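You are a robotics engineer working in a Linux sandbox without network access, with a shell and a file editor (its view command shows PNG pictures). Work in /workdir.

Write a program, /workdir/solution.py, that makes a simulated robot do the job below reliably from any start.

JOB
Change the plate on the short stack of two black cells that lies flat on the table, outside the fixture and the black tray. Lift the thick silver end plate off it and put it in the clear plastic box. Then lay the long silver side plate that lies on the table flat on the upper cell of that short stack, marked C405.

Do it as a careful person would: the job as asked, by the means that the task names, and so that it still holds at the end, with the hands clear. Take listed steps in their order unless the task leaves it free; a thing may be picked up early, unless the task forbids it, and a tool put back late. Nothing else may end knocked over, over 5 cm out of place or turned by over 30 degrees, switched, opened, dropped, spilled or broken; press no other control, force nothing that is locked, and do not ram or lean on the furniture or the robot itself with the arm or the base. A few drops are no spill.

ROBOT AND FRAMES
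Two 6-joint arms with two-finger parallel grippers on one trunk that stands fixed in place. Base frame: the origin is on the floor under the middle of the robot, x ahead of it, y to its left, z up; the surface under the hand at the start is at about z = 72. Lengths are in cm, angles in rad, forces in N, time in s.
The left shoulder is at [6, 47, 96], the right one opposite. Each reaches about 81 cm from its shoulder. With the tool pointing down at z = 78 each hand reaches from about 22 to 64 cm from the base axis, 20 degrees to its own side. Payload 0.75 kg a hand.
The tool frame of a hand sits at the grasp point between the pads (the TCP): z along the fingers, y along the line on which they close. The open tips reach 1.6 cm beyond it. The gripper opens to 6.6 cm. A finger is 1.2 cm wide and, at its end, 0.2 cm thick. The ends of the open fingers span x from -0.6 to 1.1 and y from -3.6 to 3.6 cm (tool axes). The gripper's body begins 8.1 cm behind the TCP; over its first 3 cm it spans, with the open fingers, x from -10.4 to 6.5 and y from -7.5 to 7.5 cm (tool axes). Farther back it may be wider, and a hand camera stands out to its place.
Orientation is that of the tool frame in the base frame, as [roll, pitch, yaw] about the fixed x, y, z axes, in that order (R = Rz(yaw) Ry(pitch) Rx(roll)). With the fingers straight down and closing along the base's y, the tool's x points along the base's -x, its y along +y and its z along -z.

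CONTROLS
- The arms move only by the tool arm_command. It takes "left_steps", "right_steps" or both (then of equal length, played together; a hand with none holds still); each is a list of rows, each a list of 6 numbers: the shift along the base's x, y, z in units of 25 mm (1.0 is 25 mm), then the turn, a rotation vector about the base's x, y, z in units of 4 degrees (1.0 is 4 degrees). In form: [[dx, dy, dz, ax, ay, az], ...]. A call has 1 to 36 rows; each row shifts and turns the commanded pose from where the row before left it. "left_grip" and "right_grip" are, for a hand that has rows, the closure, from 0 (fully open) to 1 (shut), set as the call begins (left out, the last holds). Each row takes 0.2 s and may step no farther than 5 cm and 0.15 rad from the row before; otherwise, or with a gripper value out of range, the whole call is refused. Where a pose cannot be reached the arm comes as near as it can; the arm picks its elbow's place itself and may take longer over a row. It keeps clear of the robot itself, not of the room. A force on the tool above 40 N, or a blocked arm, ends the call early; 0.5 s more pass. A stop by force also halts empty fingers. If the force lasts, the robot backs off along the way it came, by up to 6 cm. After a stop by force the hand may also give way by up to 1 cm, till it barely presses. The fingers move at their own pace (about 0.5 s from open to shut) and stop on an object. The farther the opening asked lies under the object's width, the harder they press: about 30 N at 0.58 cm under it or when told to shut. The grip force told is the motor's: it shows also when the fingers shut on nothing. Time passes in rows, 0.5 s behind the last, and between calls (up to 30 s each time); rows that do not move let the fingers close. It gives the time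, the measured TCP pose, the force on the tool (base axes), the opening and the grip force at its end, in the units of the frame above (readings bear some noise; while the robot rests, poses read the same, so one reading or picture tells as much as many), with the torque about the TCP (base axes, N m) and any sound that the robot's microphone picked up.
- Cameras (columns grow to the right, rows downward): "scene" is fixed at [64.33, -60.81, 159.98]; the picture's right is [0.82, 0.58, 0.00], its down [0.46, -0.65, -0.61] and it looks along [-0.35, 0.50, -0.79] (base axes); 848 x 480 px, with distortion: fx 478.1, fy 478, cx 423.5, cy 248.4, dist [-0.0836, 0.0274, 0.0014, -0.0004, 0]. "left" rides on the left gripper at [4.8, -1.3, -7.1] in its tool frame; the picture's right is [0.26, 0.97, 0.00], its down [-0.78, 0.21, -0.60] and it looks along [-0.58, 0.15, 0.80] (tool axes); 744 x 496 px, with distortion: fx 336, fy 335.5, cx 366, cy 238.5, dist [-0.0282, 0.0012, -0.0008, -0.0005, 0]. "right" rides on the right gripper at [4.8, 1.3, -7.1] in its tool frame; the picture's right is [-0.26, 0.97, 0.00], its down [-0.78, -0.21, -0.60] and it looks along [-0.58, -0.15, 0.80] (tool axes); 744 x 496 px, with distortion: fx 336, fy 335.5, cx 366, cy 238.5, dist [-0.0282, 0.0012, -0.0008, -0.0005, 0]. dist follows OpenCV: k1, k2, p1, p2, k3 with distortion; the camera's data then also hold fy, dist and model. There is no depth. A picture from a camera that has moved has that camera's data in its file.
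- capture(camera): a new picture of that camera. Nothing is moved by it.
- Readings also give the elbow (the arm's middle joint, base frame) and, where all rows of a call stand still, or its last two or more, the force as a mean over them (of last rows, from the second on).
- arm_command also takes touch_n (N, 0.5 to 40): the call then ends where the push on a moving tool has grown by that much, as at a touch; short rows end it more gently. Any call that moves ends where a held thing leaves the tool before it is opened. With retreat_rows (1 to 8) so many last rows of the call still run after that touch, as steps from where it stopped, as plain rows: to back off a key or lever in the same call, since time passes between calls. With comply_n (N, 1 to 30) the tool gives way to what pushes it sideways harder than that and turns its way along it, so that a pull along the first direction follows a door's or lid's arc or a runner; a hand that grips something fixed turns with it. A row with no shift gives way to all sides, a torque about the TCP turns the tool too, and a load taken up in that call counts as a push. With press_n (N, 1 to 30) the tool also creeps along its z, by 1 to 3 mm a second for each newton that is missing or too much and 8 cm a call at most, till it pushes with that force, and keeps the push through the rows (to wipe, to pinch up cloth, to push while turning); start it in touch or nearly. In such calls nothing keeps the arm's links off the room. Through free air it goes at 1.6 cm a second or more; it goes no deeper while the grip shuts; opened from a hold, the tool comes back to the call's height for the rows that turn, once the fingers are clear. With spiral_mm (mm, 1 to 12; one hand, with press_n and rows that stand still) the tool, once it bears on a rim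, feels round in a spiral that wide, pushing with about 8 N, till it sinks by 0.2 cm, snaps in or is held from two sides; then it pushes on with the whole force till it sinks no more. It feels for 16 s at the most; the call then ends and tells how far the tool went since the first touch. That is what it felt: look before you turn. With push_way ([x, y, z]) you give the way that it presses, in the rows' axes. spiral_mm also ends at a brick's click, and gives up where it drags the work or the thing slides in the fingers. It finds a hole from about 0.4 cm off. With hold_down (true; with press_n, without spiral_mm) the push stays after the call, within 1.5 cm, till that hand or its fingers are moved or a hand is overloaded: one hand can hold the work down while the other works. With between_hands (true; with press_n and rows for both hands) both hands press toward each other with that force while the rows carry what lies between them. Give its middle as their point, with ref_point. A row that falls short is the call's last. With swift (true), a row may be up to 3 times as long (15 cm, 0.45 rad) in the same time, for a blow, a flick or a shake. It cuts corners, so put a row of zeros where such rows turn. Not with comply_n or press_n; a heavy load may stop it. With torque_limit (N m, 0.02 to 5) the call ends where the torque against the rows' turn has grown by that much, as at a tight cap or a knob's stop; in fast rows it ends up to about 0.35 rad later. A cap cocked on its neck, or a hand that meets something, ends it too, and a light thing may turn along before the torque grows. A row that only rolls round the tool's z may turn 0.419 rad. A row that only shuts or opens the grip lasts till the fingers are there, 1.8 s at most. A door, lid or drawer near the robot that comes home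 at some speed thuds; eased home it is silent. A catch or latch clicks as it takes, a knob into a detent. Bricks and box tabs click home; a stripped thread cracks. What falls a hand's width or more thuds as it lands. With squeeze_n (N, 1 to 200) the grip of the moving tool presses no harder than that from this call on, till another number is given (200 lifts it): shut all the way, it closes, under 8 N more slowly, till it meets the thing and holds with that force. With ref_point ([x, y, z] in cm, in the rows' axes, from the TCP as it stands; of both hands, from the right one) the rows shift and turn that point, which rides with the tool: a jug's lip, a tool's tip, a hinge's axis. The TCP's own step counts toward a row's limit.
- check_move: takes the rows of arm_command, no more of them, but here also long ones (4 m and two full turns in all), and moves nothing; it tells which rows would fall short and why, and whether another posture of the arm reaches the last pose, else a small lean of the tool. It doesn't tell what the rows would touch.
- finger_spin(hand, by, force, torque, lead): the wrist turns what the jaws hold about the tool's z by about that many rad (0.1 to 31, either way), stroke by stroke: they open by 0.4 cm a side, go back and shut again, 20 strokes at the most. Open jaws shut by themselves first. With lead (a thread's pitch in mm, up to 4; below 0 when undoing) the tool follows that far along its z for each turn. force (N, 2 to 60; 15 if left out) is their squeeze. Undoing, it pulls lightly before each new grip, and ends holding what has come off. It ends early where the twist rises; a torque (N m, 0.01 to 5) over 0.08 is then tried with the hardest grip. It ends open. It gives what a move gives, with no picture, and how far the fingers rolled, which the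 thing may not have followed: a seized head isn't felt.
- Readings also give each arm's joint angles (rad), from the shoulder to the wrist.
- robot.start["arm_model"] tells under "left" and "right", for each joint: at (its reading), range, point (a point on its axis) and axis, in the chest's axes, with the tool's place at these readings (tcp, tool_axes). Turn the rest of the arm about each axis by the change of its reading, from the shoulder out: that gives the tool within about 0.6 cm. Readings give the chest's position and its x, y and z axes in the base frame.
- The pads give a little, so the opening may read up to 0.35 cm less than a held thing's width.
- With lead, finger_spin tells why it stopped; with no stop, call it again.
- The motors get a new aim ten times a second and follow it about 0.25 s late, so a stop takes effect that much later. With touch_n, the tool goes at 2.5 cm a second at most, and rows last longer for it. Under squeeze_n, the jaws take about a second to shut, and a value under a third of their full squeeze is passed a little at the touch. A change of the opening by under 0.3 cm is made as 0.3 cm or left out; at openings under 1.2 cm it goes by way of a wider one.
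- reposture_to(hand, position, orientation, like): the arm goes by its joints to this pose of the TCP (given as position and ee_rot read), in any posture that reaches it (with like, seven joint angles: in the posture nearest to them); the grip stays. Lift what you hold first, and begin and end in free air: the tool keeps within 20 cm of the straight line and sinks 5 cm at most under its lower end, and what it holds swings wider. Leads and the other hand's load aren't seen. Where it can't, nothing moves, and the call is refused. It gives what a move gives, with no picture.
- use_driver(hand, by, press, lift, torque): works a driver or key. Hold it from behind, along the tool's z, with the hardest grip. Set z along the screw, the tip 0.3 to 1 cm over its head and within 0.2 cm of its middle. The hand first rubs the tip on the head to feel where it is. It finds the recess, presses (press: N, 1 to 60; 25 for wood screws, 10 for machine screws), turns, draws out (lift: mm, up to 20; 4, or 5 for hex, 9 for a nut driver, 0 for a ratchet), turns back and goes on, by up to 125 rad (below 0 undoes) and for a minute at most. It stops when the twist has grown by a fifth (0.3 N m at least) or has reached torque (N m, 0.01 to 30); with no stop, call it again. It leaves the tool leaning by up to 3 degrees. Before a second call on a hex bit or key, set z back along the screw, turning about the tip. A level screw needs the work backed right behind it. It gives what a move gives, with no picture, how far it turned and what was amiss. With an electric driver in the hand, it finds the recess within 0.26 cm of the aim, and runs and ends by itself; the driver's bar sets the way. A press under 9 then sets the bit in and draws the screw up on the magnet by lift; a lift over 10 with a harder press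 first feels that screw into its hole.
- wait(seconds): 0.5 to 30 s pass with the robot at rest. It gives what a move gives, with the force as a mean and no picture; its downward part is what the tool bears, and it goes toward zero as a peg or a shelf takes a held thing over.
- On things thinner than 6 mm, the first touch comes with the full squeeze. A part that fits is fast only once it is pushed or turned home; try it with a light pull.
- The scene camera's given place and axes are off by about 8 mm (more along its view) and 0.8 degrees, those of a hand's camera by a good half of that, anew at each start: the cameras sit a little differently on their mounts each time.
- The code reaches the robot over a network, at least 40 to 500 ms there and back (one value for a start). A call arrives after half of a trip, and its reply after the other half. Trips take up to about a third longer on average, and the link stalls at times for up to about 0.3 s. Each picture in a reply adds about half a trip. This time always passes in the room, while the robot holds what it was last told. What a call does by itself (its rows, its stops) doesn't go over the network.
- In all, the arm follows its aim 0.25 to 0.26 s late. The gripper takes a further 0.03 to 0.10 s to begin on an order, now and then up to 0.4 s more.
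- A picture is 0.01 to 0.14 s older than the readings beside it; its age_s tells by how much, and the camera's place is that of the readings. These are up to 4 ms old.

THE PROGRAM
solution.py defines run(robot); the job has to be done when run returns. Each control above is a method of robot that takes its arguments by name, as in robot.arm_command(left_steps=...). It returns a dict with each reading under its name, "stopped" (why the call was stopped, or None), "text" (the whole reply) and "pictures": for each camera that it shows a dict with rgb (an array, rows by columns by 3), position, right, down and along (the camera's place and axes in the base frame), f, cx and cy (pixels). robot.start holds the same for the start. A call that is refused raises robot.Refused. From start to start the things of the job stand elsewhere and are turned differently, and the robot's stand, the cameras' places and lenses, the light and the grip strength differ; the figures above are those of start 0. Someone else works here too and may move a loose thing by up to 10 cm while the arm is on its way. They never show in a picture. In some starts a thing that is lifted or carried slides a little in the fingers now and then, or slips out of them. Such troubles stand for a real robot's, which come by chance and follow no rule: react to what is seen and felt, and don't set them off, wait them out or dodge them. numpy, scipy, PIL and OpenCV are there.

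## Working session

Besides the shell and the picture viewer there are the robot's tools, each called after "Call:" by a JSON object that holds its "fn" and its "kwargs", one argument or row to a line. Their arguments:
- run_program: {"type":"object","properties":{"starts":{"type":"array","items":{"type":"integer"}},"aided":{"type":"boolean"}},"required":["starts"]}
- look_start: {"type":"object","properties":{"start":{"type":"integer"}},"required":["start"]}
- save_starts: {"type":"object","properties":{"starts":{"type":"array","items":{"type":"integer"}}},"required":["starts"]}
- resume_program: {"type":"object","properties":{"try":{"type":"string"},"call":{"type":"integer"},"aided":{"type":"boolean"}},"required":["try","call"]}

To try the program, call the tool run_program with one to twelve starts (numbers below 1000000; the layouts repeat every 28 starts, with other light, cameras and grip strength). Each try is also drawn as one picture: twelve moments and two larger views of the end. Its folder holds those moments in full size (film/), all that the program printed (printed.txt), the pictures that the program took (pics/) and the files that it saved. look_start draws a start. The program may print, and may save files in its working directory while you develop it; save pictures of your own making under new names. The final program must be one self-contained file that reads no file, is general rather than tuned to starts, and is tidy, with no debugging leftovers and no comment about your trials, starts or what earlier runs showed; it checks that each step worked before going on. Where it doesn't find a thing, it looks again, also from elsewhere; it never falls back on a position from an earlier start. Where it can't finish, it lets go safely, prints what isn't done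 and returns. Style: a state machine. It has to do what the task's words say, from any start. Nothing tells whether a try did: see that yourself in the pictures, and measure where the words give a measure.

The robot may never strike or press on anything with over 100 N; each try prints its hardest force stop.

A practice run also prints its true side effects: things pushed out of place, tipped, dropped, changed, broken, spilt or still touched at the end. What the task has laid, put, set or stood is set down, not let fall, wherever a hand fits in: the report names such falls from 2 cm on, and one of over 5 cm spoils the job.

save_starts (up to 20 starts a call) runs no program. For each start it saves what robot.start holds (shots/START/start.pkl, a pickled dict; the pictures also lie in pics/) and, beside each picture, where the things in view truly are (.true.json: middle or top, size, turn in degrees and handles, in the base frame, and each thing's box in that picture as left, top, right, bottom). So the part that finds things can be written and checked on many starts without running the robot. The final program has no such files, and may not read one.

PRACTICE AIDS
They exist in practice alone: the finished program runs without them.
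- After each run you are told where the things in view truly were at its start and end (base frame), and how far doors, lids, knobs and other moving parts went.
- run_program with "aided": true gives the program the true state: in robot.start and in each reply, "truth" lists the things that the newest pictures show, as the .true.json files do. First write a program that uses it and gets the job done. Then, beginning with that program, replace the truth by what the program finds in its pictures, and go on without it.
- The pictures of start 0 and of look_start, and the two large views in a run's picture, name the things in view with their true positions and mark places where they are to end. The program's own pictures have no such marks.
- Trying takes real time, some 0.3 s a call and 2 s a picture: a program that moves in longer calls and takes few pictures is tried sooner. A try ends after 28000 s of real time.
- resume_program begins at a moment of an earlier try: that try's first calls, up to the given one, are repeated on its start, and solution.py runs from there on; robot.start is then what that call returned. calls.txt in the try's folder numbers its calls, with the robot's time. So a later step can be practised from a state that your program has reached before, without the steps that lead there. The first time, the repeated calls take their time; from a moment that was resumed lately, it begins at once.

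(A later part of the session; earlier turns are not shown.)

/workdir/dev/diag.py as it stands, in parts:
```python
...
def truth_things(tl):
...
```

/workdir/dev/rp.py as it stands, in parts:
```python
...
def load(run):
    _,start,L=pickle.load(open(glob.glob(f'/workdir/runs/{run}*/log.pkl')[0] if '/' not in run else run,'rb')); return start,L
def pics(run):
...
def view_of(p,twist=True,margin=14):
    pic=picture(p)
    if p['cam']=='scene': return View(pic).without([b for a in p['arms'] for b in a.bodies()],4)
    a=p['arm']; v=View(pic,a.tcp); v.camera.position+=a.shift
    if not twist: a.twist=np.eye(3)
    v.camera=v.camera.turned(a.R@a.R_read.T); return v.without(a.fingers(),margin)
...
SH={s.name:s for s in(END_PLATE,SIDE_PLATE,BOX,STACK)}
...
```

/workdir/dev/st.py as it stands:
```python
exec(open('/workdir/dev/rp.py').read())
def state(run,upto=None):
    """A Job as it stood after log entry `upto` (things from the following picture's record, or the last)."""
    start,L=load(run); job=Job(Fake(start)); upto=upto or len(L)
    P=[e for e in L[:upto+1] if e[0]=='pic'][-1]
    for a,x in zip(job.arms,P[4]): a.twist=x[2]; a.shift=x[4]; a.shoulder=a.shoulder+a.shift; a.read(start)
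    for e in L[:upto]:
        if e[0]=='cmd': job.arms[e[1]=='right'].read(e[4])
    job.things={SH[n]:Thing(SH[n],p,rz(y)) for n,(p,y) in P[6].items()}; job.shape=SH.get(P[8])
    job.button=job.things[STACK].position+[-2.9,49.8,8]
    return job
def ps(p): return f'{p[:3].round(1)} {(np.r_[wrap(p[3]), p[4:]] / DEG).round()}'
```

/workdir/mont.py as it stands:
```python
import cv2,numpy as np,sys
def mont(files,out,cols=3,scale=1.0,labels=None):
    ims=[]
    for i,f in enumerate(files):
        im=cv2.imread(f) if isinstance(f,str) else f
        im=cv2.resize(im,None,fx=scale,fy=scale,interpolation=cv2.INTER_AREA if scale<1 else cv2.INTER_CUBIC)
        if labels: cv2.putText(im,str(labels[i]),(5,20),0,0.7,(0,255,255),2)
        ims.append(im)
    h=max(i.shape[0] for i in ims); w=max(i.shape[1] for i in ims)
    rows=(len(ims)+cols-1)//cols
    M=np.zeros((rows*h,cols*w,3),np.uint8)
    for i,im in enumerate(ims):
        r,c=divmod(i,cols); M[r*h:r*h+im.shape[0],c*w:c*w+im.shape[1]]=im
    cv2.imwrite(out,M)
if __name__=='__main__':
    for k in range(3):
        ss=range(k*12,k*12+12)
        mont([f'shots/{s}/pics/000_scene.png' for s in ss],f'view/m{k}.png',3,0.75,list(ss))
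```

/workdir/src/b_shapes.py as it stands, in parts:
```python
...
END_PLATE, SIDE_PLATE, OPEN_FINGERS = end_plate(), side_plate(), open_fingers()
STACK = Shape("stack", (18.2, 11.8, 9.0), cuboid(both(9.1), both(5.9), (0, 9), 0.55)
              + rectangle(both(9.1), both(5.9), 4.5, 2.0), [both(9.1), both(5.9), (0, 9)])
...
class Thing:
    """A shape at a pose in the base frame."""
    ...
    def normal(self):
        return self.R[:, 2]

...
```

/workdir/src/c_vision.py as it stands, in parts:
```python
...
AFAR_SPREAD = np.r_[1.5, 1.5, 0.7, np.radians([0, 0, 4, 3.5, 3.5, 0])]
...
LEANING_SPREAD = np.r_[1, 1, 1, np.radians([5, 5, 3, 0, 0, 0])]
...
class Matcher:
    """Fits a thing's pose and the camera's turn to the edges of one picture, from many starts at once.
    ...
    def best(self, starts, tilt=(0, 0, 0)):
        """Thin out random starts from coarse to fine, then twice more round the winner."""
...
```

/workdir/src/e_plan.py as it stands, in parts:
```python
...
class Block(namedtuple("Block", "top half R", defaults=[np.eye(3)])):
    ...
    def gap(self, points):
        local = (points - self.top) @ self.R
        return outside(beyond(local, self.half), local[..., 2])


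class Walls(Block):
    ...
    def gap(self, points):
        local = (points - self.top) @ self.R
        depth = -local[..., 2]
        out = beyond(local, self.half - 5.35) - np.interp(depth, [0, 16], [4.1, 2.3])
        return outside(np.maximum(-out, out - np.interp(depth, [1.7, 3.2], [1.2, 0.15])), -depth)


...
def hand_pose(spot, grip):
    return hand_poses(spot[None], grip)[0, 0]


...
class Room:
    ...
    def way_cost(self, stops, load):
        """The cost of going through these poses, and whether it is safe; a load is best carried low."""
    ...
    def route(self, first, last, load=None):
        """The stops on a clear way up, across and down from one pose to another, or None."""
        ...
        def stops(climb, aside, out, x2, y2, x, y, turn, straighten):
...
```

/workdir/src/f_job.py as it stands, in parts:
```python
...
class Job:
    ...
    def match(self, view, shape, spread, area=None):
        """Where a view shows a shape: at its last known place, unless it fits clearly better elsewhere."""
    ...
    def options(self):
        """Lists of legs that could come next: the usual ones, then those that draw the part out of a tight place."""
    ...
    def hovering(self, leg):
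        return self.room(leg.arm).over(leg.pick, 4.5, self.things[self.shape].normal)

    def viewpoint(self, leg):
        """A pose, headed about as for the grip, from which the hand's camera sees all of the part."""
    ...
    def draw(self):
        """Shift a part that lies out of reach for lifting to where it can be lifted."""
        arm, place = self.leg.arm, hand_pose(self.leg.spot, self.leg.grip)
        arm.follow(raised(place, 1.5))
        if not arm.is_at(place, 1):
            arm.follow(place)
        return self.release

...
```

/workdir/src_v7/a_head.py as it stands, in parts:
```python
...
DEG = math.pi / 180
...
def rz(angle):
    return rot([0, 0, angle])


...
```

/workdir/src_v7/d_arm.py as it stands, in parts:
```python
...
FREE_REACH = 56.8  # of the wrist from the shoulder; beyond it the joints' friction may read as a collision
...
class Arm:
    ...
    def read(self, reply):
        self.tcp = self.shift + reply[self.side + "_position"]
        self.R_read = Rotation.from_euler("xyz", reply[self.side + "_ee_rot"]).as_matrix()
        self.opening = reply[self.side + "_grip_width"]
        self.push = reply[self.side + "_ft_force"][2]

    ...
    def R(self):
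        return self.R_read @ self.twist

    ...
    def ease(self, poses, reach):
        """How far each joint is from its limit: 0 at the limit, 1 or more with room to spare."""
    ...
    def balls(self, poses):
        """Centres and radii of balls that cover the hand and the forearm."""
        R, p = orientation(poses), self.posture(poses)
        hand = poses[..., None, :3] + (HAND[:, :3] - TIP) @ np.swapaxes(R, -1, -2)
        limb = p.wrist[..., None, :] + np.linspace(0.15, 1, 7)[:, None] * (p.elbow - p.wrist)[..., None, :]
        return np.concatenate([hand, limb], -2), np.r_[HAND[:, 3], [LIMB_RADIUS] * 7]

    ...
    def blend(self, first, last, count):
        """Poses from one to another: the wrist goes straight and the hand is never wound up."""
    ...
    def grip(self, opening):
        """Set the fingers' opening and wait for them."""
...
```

```bash
cd /workdir; cat > /tmp/r5.py <<'EOF'
exec(open('/workdir/dev/st.py').read())
run='037_start55'
P=pics(run); start,L=load(run); idx=[i for i,e in enumerate(L) if e[0]=='pic']
for n in (4,12,17):
    p=P[n-1]; job=state(run,idx[7]); job.shape=END_PLATE
    job.things[END_PLATE]=Thing(END_PLATE,p['T'][END_PLATE].position+[2,2,0],rz(0))
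    m=job.match(view_of(p),END_PLATE,AFAR_SPREAD); job.things[END_PLATE]=m.thing
    pickle.dump(m.thing.__dict__|{'shape':0},open(f'/tmp/lean{n}.pkl','wb'))
    for k,opts in enumerate(job.options()):
        print(n,'tier',k,len(opts))
        for l in sorted(opts,key=lambda l:l.cost)[:25:3]:
            room=job.room(l.arm,END_PLATE); a=room.way_cost([l.pick,hand_pose(l.spot,l.grip)],None); vp,hv=job.viewpoint(l),job.hovering(l); r=job.room(l.arm).route(vp,hv)
            print('   ',l.arm.side,round(l.cost,1),np.array(l.grip[:2]),ps(l.pick),'>',ps(hand_pose(l.spot,l.grip)),'draw',a[1],'route',bool(r),'hov ease',l.arm.ease(hv,FREE_REACH).round(1),'vp',ps(vp))
        break
EOF
python3 /tmp/r5.py | cut -c1-270
```

```text
4 tier 0 193
    left 5.5 [-0.65  0.  ] [34.1  4.5 76.4] [175.  23.  55.] > [31.9  7.1 72.5] [-140.   35.    0.] draw False route False hov ease [3.9 4.1 6.2 3.5 8.2 3.1 0.9 5.4] vp [40.3  9.  91.4] [-140.    0.    0.]
    left 6.4 [-0.35  0.  ] [34.4  4.6 76.4] [-176.   17.   52.] > [32.2  7.3 72.5] [-140.   25.    0.] draw False route False hov ease [4.4 3.5 7.1 2.6 9.5 2.7 1.5 5.2] vp [39.6  9.8 91.4] [-131.    0.    0.]
    left 6.6 [0.35 0.  ] [35.   4.9 76.4] [ 45.  12. -50.] > [31.4  6.1 72.5] [40. 25.  0.] draw True route False hov ease [ 5.3  2.7  8.1  1.3 11.4  1.1  3.1  3.5] vp [27.9  2.5 91.4] [15.  0.  0.]
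    left 6.9 [-0.24  0.  ] [34.5  4.6 76.4] [-172.   13.   51.] > [31.6  8.2 72.5] [-140.   20.    0.] draw False route False hov ease [ 4.7  3.3  7.5  2.2 10.1  2.5  1.8  5. ] vp [39.2 10.1 91.4] [-127.    0.    0.]
    left 7.2 [0.48 0.  ] [35.2  4.9 76.4] [ 52.  12. -49.] > [32.8  7.9 72.5] [40. 30.  0.] draw False route False hov ease [ 5.   2.9  8.   1.5 11.1  1.8  2.4  3.3] vp [27.7  3.5 91.4] [7. 0. 0.]
    left 7.4 [-0.24  0.  ] [34.5  4.6 76.4] [-172.   13.   51.] > [32.2  7.4 72.5] [-140.   20.    0.] draw False route False hov ease [ 4.7  3.3  7.5  2.2 10.1  2.5  1.8  5. ] vp [39.2 10.1 91.4] [-127.    0.    0.]
    left 7.6 [0.24 0.  ] [34.9  4.8 76.4] [ 41.   9. -49.] > [31.1  7.6 72.5] [40. 20.  0.] draw True route True hov ease [ 5.4  2.6  8.3  1.  11.9  0.6  3.9  3.7] vp [27.8  3.  91.4] [11.  0.  0.]
    left 7.7 [-0.14  0.  ] [34.6  4.7 76.4] [-168.   10.   50.] > [31.7  8.2 72.5] [-140.   15.    0.] draw False route False hov ease [ 4.9  3.1  7.8  1.8 10.7  2.1  2.3  4.9] vp [42.1 10.8 89.9] [-138.   10.    0.]
    left 8.0 [0.65 0.  ] [35.3  5.  76.4] [ 56.  15. -50.] > [32.9  8.  72.5] [40. 35.  0.] draw False route False hov ease [ 4.9  3.1  7.7  1.9 10.5  2.1  1.9  3.1] vp [27.8  3.  91.4] [11.  0.  0.]
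12 tier 0 191
    left 4.6 [-0.65  0.  ] [33.2  5.4 76.3] [173.  24.  56.] > [31.7  7.3 72.5] [-141.   35.    0.] draw False route False hov ease [4.  4.  6.1 3.7 7.8 3.1 1.1 5.5] vp [39.6  9.7 91.2] [-142.    0.    0.]
    left 5.4 [-0.35  0.  ] [33.5  5.5 76.3] [-178.   18.   53.] > [32.   7.5 72.5] [-141.   25.    0.] draw False route False hov ease [4.6 3.4 7.  2.9 9.1 2.7 1.6 5.3] vp [40.   9.1 91.2] [-148.    0.    0.]
    left 6.1 [0.48 0.  ] [34.3  5.8 76.2] [ 51.  10. -49.] > [32.6  8.  72.5] [39. 30.  0.] draw False route False hov ease [ 5.3  2.6  8.3  1.4 11.3  1.5  3.   3.3] vp [27.2  2.7 91.2] [21.  0.  0.]
    left 6.3 [-0.48  0.  ] [33.4  5.4 76.3] [178.  21.  55.] > [32.6  7.8 72.5] [-141.   30.    0.] draw False route False hov ease [4.3 3.7 6.6 3.3 8.4 2.9 1.4 5.4] vp [40.3  8.6 91.2] [-152.    0.    0.]
    left 6.5 [-0.65  0.  ] [33.2  5.4 76.3] [173.  24.  56.] > [31.2  6.8 72.5] [-141.   35.    0.] draw False route False hov ease [4.  4.  6.1 3.7 7.8 3.1 1.1 5.5] vp [39.6  9.7 91.2] [-142.    0.    0.]
    left 6.8 [-0.85  0.  ] [33.   5.3 76.3] [169.  27.  58.] > [32.3  7.5 72.5] [-141.   40.    0.] draw False route False hov ease [3.7 4.3 5.5 4.2 7.1 3.3 0.9 5.5] vp [39.9  9.2 91.2] [-146.    0.    0.]
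    left 6.9 [0.48 0.  ] [34.3  5.8 76.2] [ 51.  10. -49.] > [31.6  6.8 72.5] [39. 30.  0.] draw False route False hov ease [ 5.3  2.6  8.3  1.4 11.3  1.5  3.   3.3] vp [27.2  2.7 91.2] [21.  0.  0.]
    left 7.3 [-0.24  0.  ] [33.6  5.5 76.3] [-174.   15.   52.] > [32.7  7.9 72.5] [-141.   20.    0.] draw False route False hov ease [4.8 3.1 7.4 2.5 9.7 2.4 2.  5.1] vp [39.7  9.5 91.2] [-144.    0.    0.]
    left 7.6 [-0.24  0.  ] [33.6  5.5 76.3] [-174.   15.   52.] > [31.5  8.4 72.5] [-141.   20.    0.] draw False route False hov ease [4.8 3.1 7.4 2.5 9.7 2.4 2.  5.1] vp [39.7  9.5 91.2] [-144.    0.    0.]
17 tier 0 200
    left 6.3 [-0.65  0.  ] [34.9  6.  76.3] [175.  24.  57.] > [31.4  7.1 72.5] [-140.   35.    0.] draw False route False hov ease [3.9 4.1 5.9 3.8 7.7 3.1 1.  5.6] vp [41.1 10.5 91.3] [-140.    0.    0.]
    left 6.7 [-0.85  0.  ] [34.7  5.9 76.3] [170.  27.  59.] > [31.3  7.  72.5] [-140.   40.    0.] draw False route False hov ease [3.6 4.4 5.4 4.2 7.1 3.3 0.9 5.6] vp [41.5 10.  91.3] [-145.    0.    0.]
    left 7.0 [-0.48  0.  ] [35.   6.1 76.3] [179.  21.  55.] > [32.1  8.1 72.5] [-140.   30.    0.] draw False route False hov ease [4.2 3.8 6.4 3.3 8.4 3.  1.3 5.5] vp [40.7 10.9 91.3] [-136.    0.    0.]
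    left 7.2 [-0.65  0.  ] [34.9  6.  76.3] [175.  24.  57.] > [32.   8.  72.5] [-140.   35.    0.] draw False route False hov ease [3.9 4.1 5.9 3.8 7.7 3.1 1.  5.6] vp [41.1 10.5 91.3] [-140.    0.    0.]
    left 7.6 [-0.48  0.  ] [35.   6.1 76.3] [179.  21.  55.] > [30.7  7.6 72.5] [-140.   30.    0.] draw False route False hov ease [4.2 3.8 6.4 3.3 8.4 3.  1.3 5.5] vp [40.7 10.9 91.3] [-136.    0.    0.]
    left 7.7 [-0.85  0.  ] [34.7  5.9 76.3] [170.  27.  59.] > [31.8  7.9 72.5] [-140.   40.    0.] draw False route False hov ease [3.6 4.4 5.4 4.2 7.1 3.3 0.9 5.6] vp [41.5 10.  91.3] [-145.    0.    0.]
    left 7.8 [-0.35  0.  ] [35.1  6.1 76.3] [-177.   18.   53.] > [30.8  7.7 72.5] [-140.   25.    0.] draw False route False hov ease [4.5 3.5 6.9 2.9 9.  2.8 1.6 5.4] vp [41.6  9.9 91.3] [-147.    0.    0.]
    left 8.2 [-0.24  0.  ] [35.2  6.2 76.3] [-173.   15.   52.] > [31.8  7.4 72.5] [-140.   20.    0.] draw False route False hov ease [4.7 3.2 7.3 2.5 9.6 2.5 1.9 5.3] vp [41.3 10.3 91.3] [-143.    0.    0.]
    left 8.5 [ 8.3  -2.85] [43.9  7.9 78.1] [-62.  60.  -5.] > [40.1 10.8 72.5] [-50.  10.   0.] draw False route True hov ease [ 4.6  3.3  7.4  2.  10.3  1.4  1.6  5.5] vp [32.2 12.3 91.3] [-62.   0.   0.]
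```

```bash
cd /workdir; cat > /tmp/r6.py <<'EOF'
exec(open('/workdir/dev/st.py').read())
run='037_start55'
start,L=load(run); idx=[i for i,e in enumerate(L) if e[0]=='pic']
job=state(run,idx[7]); job.shape=END_PLATE; d=pickle.load(open('/tmp/lean12.pkl','rb')); job.things[END_PLATE]=Thing(END_PLATE,d['position'],d['R'])
opts=next(job.options())
for l in sorted(opts,key=lambda l:l.cost)[:7:6]:
    vp,hv=job.viewpoint(l),job.hovering(l); room=job.room(l.arm); room.leeway=9; r=room.route(vp,hv); stops=[vp]+r
    print([ps(s) for s in stops])
    for a,b in zip(stops,stops[1:]):
        for p in l.arm.blend(a,b,6):
            c,rad=l.arm.balls(p); G=np.array([o.gap(c)-rad for o in room.obstacles]); i,j=np.unravel_index(G.argmin(),G.shape)
            print('  ',ps(p),round(G.min(),1),'obst',i,'ball',j,l.arm.ease(p,FREE_REACH).round(1))
EOF
python3 /tmp/r6.py | cut -c1-270
```

```text
['[39.6  9.7 91.2] [-142.    0.    0.]', '[36.   9.2 91.2] [-142.    0.    0.]', '[27.5  7.7 84.9] [-164.    0.   28.]', '[28.1 10.6 83.2] [173.  24.  56.]', '[32.1  8.6 79.2] [173.  24.  56.]']
   [39.6  9.7 91.2] [-142.    0.    0.] 11.5 obst 3 ball 20 [1.2 6.8 7.3 5.4 5.3 6.4 6.3 4.4]
   [38.9  9.6 91.2] [-142.    0.    0.] 10.9 obst 3 ball 20 [1.3 6.7 7.5 5.4 5.3 6.4 6.3 4.4]
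   [38.1  9.5 91.2] [-142.    0.    0.] 10.4 obst 3 ball 20 [1.3 6.6 7.6 5.3 5.4 6.4 6.4 4.3]
   [37.4  9.4 91.2] [-142.    0.    0.] 9.9 obst 3 ball 20 [1.4 6.6 7.8 5.3 5.5 6.4 6.5 4.3]
   [36.7  9.3 91.2] [-142.    0.    0.] 9.4 obst 3 ball 20 [1.5 6.5 7.9 5.2 5.5 6.4 6.5 4.2]
   [36.   9.2 91.2] [-142.    0.    0.] 8.9 obst 3 ball 20 [1.5 6.4 8.1 5.2 5.6 6.4 6.6 4.2]
   [36.   9.2 91.2] [-142.    0.    0.] 8.9 obst 3 ball 20 [1.5 6.4 8.1 5.2 5.6 6.4 6.6 4.2]
   [34.9  9.1 89.5] [-146.    0.    6.] 9.4 obst 3 ball 20 [2.2 5.8 8.9 4.2 7.1 6.4 6.3 4.1]
   [33.6  8.9 88.1] [-151.    0.   11.] 10.0 obst 4 ball 1 [2.8 5.2 9.6 3.3 8.5 6.3 5.9 4. ]
   [31.9  8.5 86.8] [-155.    0.   17.] 9.2 obst 4 ball 1 [ 3.4  4.5 10.2  2.3  9.9  6.2  5.5  3.9]
   [29.9  8.1 85.7] [-160.    0.   23.] 8.1 obst 1 ball 2 [ 4.   3.9 10.6  1.5 11.2  6.   4.9  3.8]
   [27.5  7.7 84.9] [-164.    0.   28.] 5.6 obst 1 ball 2 [ 4.6  3.3 11.   0.6 12.4  5.6  3.9  3.7]
   [27.5  7.7 84.9] [-164.    0.   28.] 5.6 obst 1 ball 2 [ 4.6  3.3 11.   0.6 12.4  5.6  3.9  3.7]
   [27.7  7.5 84.1] [-169.    5.   34.] 5.3 obst 1 ball 2 [ 4.8  3.1 10.7  0.7 12.4  4.3  0.8  4.1]
   [27.7  7.7 83.6] [-173.   10.   39.] 5.4 obst 1 ball 2 [ 5.   3.  10.2  1.2 11.5  3.5 -0.7  4.4]
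   [27.8  8.3 83.3] [-178.   14.   45.] 5.6 obst 1 ball 2 [ 5.   2.9  9.7  2.  10.3  3.1  0.3  4.7]
   [27.8  9.3 83.2] [178.  19.  51.] 6.1 obst 1 ball 2 [5.  2.9 9.  2.9 9.1 3.  0.9 5.1]
   [28.1 10.6 83.2] [173.  24.  56.] 6.6 obst 1 ball 2 [5.  3.  8.3 3.7 7.8 3.1 1.1 5.4]
   [28.1 10.6 83.2] [173.  24.  56.] 6.6 obst 1 ball 2 [5.  3.  8.3 3.7 7.8 3.1 1.1 5.4]
   [28.9 10.2 82.4] [173.  24.  56.] 7.4 obst 1 ball 2 [4.8 3.2 7.8 3.7 7.8 3.1 1.2 5.4]
   [29.7  9.8 81.6] [173.  24.  56.] 7.0 obst 7 ball 12 [4.6 3.4 7.4 3.7 7.8 3.1 1.2 5.4]
   [30.5  9.4 80.8] [173.  24.  56.] 6.2 obst 7 ball 12 [4.4 3.6 6.9 3.7 7.8 3.1 1.2 5.4]
   [31.3  9.  80. ] [173.  24.  56.] 5.4 obst 7 ball 12 [4.2 3.8 6.5 3.7 7.8 3.1 1.1 5.4]
   [32.1  8.6 79.2] [173.  24.  56.] 4.6 obst 7 ball 12 [4.  4.  6.1 3.7 7.8 3.1 1.1 5.5]
['[27.2  2.7 91.2] [21.  0.  0.]', '[35.3  6.7 91.2] [21.  0.  0.]', '[37.1  9.  87.2] [ 51.  10. -49.]', '[33.1  9.  79.1] [ 51.  10. -49.]']
   [27.2  2.7 91.2] [21.  0.  0.] 6.9 obst 3 ball 6 [1.4 6.6 7.7 5.3 5.4 6.4 7.  3.4]
   [28.8  3.5 91.2] [21.  0.  0.] 8.1 obst 3 ball 6 [1.4 6.6 7.7 5.3 5.4 6.4 7.1 3.6]
   [30.5  4.3 91.2] [21.  0.  0.] 9.5 obst 3 ball 6 [1.3 6.6 7.6 5.3 5.4 6.4 7.3 3.7]
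   [32.1  5.1 91.2] [21.  0.  0.] 11.0 obst 3 ball 6 [1.3 6.7 7.6 5.3 5.4 6.4 7.5 3.9]
   [33.7  5.9 91.2] [21.  0.  0.] 12.1 obst 4 ball 0 [1.3 6.7 7.5 5.4 5.3 6.4 7.7 4. ]
   [35.3  6.7 91.2] [21.  0.  0.] 12.2 obst 4 ball 0 [1.2 6.8 7.3 5.4 5.3 6.4 7.8 4.1]
   [35.3  6.7 91.2] [21.  0.  0.] 12.2 obst 4 ball 0 [1.2 6.8 7.3 5.4 5.3 6.4 7.8 4.1]
   [35.1  5.9 89.2] [ 27.   2. -10.] 10.7 obst 4 ball 0 [2.  6.  8.4 3.9 7.5 6.4 7.3 4.1]
   [35.4  5.7 87.9] [ 33.   4. -20.] 9.7 obst 4 ball 1 [2.7 5.2 9.2 2.5 9.6 6.2 6.5 4. ]
   [36.   6.1 87.1] [ 39.   6. -29.] 8.9 obst 4 ball 1 [ 3.5  4.5  9.8  1.2 11.6  5.8  5.2  3.9]
   [36.6  7.2 86.9] [ 45.   8. -39.] 8.9 obst 4 ball 1 [ 4.2  3.8 10.3  0.3 12.9  4.4  2.1  3.8]
   [37.1  9.  87.2] [ 51.  10. -49.] 9.3 obst 1 ball 15 [ 4.9  3.1 10.6  0.6 12.5  2.5  0.3  3.7]
   [37.1  9.  87.2] [ 51.  10. -49.] 9.3 obst 1 ball 15 [ 4.9  3.1 10.6  0.6 12.5  2.5  0.3  3.7]
   [36.3  9.  85.6] [ 51.  10. -49.] 7.9 obst 1 ball 15 [ 5.   2.9 10.2  0.7 12.3  2.2  1.   3.7]
   [35.5  9.  84. ] [ 51.  10. -49.] 6.6 obst 1 ball 15 [ 5.1  2.8  9.8  0.9 12.1  2.   1.6  3.6]
   [34.7  9.  82.4] [ 51.  10. -49.] 5.5 obst 1 ball 15 [ 5.2  2.7  9.3  1.  11.8  1.8  2.1  3.5]
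   [33.9  9.  80.8] [ 51.  10. -49.] 4.5 obst 1 ball 7 [ 5.3  2.7  8.8  1.2 11.6  1.6  2.6  3.4]
   [33.1  9.  79.1] [ 51.  10. -49.] 3.5 obst 1 ball 7 [ 5.3  2.6  8.3  1.4 11.3  1.5  3.   3.3]
```

```bash
cd /workdir; cat > /tmp/r7.py <<'EOF'
exec(open('/workdir/dev/st.py').read())
run='037_start55'; P=pics(run)
v=view_of(P[35]); d=pickle.load(open('/tmp/lean12.pkl','rb')); th=Thing(END_PLATE,d['position'],d['R'])
ims=[]
for n in (36,37,38):
    v=view_of(P[n-1]); v.camera.position+=P[n-1]['arm'].R@[0.1,-0.1,-0.4]
    m=Matcher(v,th,LEANING_SPREAD).best(3000); print(n,m.quality,m.share,m.thing.position,math.acos(m.thing.normal[2])/DEG, ps(P[n-1]['arm'].pose))
    ims.append(draw(v,[(th,v.camera,(0,0,255)),(m.thing,v.camera,(0,255,0))],1)); th=m.thing
cv2.imwrite('/workdir/view/a.png',np.hstack(ims))
EOF
python3 /tmp/r7.py | cut -c1-270
```

```text
36 0.614360242786974 0.8559322033898306 [34.47  4.97 76.46] 48.5964670471996 [31.3 11.7 91.8] [-64.  -0.  -0.]
37 0.4295892 0.4 [36.41  4.81 77.13] 53.24470210157483 [41.5 10.2 82.7] [-64.  59.  -5.]
38 0.3704392 0.4 [36.54  4.73 77.28] 53.48467509310701 [43.5 10.2 82.1] [-62.  63.  -6.]
```

View /workdir/view/a.png

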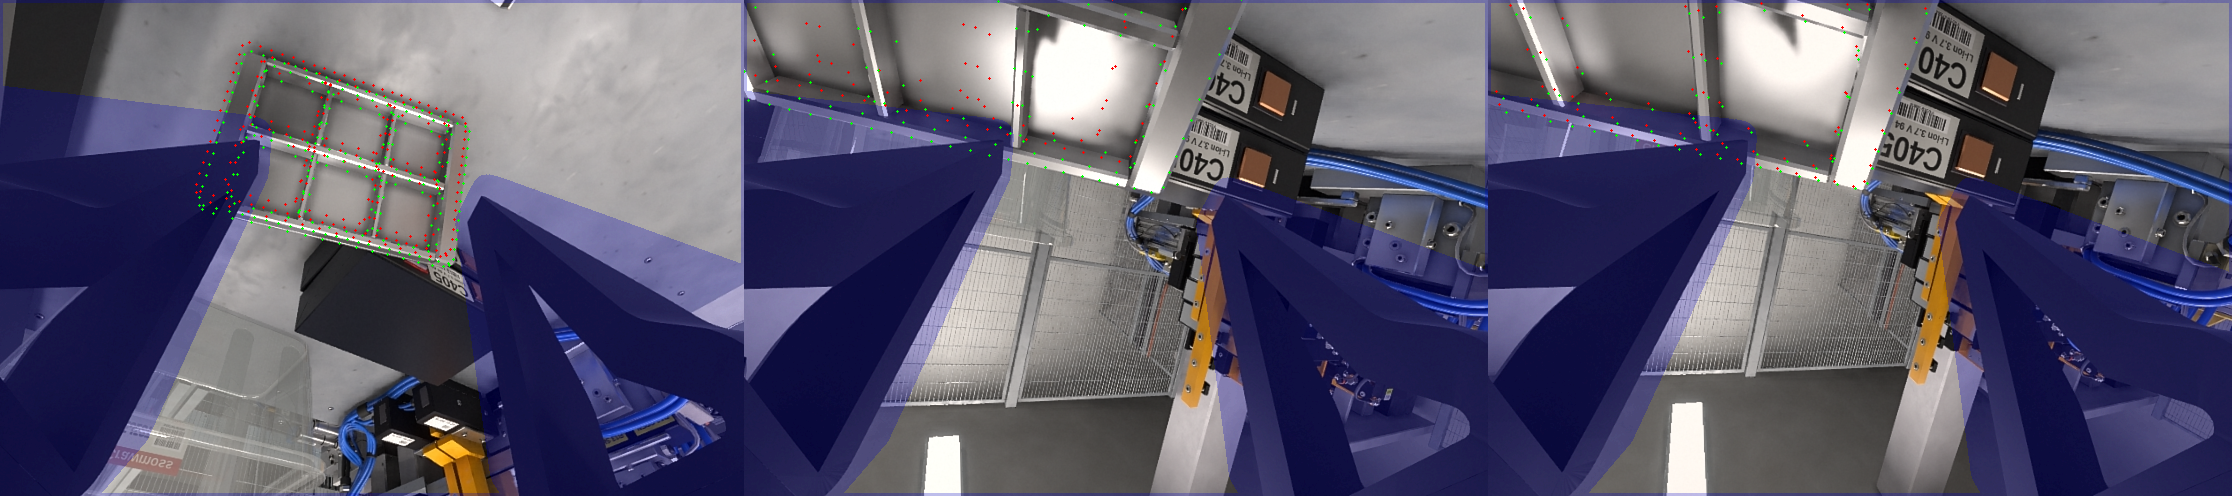

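```bash
cd /workdir; cat > /tmp/r8.py <<'EOF'
exec(open('/workdir/dev/rp.py').read())
import os
runs=sorted(os.path.basename(os.path.dirname(f)) for f in glob.glob('/workdir/runs/0[23][0-9]_*/log.pkl'))
for r in runs:
    try: start,L=load(f'/workdir/runs/{r}/log.pkl')
    except Exception: continue
    pend=None; last={}
    for i,e in enumerate(L):
        if e[0]=='cmd' and 'left the tool' in (e[4]['stopped'] or ''): pend=(i,e[1],e[4][e[1]+'_position'],shape)
        if e[0]=='pic':
            shape=e[8] if len(e)>8 else None
            T=truth_things(e[3]); last.update(T)
            if pend and SH.get(pend[3]) in T:
                t=T[SH[pend[3]]].raw; S=last[STACK].position if STACK in last else np.zeros(3)
                print(r,'call',pend[0]+1,pend[3][:4],pend[1][0],'hand z %.0f'%pend[2][2],'-> rel stack',np.array(t['centre'])-[*S[:2],0],'yaw',t['yaw'],'tilt',t.get('tilt',0)); pend=None
EOF
python3 /tmp/r8.py
```

```text
023_start1 call 99 side l hand z 88 -> rel stack [-19.1  16.6  72.8] yaw 86.0 tilt 0
023_start2 call 46 end  r hand z 84 -> rel stack [-17.3   2.4  74. ] yaw -106.0 tilt 6
023_start5 call 111 side l hand z 91 -> rel stack [-9.8 16.1 72.8] yaw -154.0 tilt 0
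023_start5 call 193 side l hand z 88 -> rel stack [-0.9 20.2 72.8] yaw 173.0 tilt 0
024_start2 call 50 end  r hand z 86 -> rel stack [-17.7   1.8  77.6] yaw -125.0 tilt 27
024_start5 call 55 end  r hand z 85 -> rel stack [-2.6 -5.7 82. ] yaw -144.0 tilt 0
024_start5 call 80 end  r hand z 85 -> rel stack [  0.3 -14.   73. ] yaw -175.0 tilt 0
024_start5 call 149 side l hand z 77 -> rel stack [-20.4  27.6  72.8] yaw -103.0 tilt 0
024_start6 call 86 side l hand z 88 -> rel stack [-13.9  20.4  72.8] yaw -127.0 tilt 0
024_start6 call 111 side r hand z 76 -> rel stack [-14.   19.1  72.8] yaw -129.0 tilt 0
024_start8 call 163 side r hand z 92 -> rel stack [-5.9 17.1 72.8] yaw -138.0 tilt 0
024_start8 call 187 side r hand z 79 -> rel stack [-9.1 17.1 72.8] yaw -139.0 tilt 0
026_start2 call 125 end  r hand z 81 -> rel stack [-17.3 -22.6  73.4] yaw 178.0 tilt 0
029_start12 call 45 end  r hand z 87 -> rel stack [-4.3 -3.4 82. ] yaw -134.0 tilt 0
029_start9 call 71 side l hand z 77 -> rel stack [-17.8  32.8  72.8] yaw 142.0 tilt 0
030_start19 call 139 side l hand z 78 -> rel stack [ 2.2 24.5 72.8] yaw 179.0 tilt 0
030_start19 call 178 side l hand z 76 -> rel stack [-5.1 17.6 72.8] yaw -165.0 tilt 0
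030_start23 call 28 end  r hand z 86 -> rel stack [-0.1 -1.3 82. ] yaw -116.0 tilt 0
030_start23 call 93 side l hand z 77 -> rel stack [-16.   25.3  72.8] yaw -179.0 tilt 0
030_start23 call 138 side l hand z 90 -> rel stack [-8.8 21.  72.8] yaw 99.0 tilt 0
030_start24 call 90 side l hand z 80 -> rel stack [ 1.3 23.  72.8] yaw -42.0 tilt 0
030_start25 call 50 end  l hand z 87 -> rel stack [-5.8  4.8 82. ] yaw -62.0 tilt 0
031_start33 call 55 end  r hand z 85 -> rel stack [-16.   5.  73.] yaw -105.0 tilt 0
032_start40 call 52 end  r hand z 100 -> rel stack [-16.9  -5.3  77.5] yaw 180.0 tilt 31
032_start40 call 120 end  r hand z 87 -> rel stack [-21.9  -1.9  73. ] yaw -179.0 tilt 0
032_start40 call 225 side l hand z 83 -> rel stack [-0.7 28.5 72.8] yaw 13.0 tilt 0
032_start40 call 258 side l hand z 86 -> rel stack [-1.6 28.1 72.8] yaw 12.0 tilt 0
032_start40 call 286 side l hand z 78 -> rel stack [-1.9 28.1 72.8] yaw 11.0 tilt 0
032_start41 call 123 side r hand z 89 -> rel stack [-26.3  13.5  72.8] yaw -83.0 tilt 0
032_start46 call 117 side l hand z 94 -> rel stack [-12.4  15.5  72.8] yaw -115.0 tilt 0
032_start46 call 142 side l hand z 77 -> rel stack [-13.1  15.8  72.8] yaw -119.0 tilt 0
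032_start46 call 167 side l hand z 83 -> rel stack [-15.5  15.8  72.8] yaw -118.0 tilt 0
032_start46 call 199 side l hand z 92 -> rel stack [-0.3  0.4 81.8] yaw -6.0 tilt 0
032_start51 call 51 end  r hand z 86 -> rel stack [-1.5 -2.4 82. ] yaw -120.0 tilt 0
033_start53 call 107 end  r hand z 86 -> rel stack [-12.6 -25.5  73.4] yaw -4.0 tilt 0
033_start55 call 23 end  r hand z 86 -> rel stack [ 0.1 -0.7 82. ] yaw -103.0 tilt 0
033_start55 call 56 end  r hand z 77 -> rel stack [-12.  -25.9  73.4] yaw -177.0 tilt 0
033_start61 call 58 end  r hand z 85 -> rel stack [  0.5 -12.8  73. ] yaw -179.0 tilt 0
033_start62 call 55 end  r hand z 86 -> rel stack [-8.7  1.8 82. ] yaw -143.0 tilt 0
033_start62 call 81 end  r hand z 98 -> rel stack [-10.8 -11.9  73. ] yaw 179.0 tilt 0
035_start55 call 25 end  r hand z 100 -> rel stack [-6.5 -6.6 86.2] yaw -142.0 tilt 25
035_start62 call 132 side l hand z 84 -> rel stack [-17.   23.8  72.8] yaw -123.0 tilt 0
035_start64 call 71 side l hand z 77 -> rel stack [-4.1 31.1 72.8] yaw 151.0 tilt 0
035_start64 call 134 side r hand z 87 -> rel stack [-21.   16.5  72.8] yaw 93.0 tilt 0
035_start66 call 49 end  r hand z 98 -> rel stack [-12.4 -25.8  73.4] yaw -91.0 tilt 0
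035_start66 call 82 side l hand z 87 -> rel stack [-2.5 28.5 72.8] yaw -169.0 tilt 0
035_start67 call 30 end  r hand z 82 -> rel stack [-13.2 -30.5  73.4] yaw -4.0 tilt 0
036_start55 call 118 side l hand z 85 -> rel stack [ 6.7 27.8 72.8] yaw 61.0 tilt 0
```

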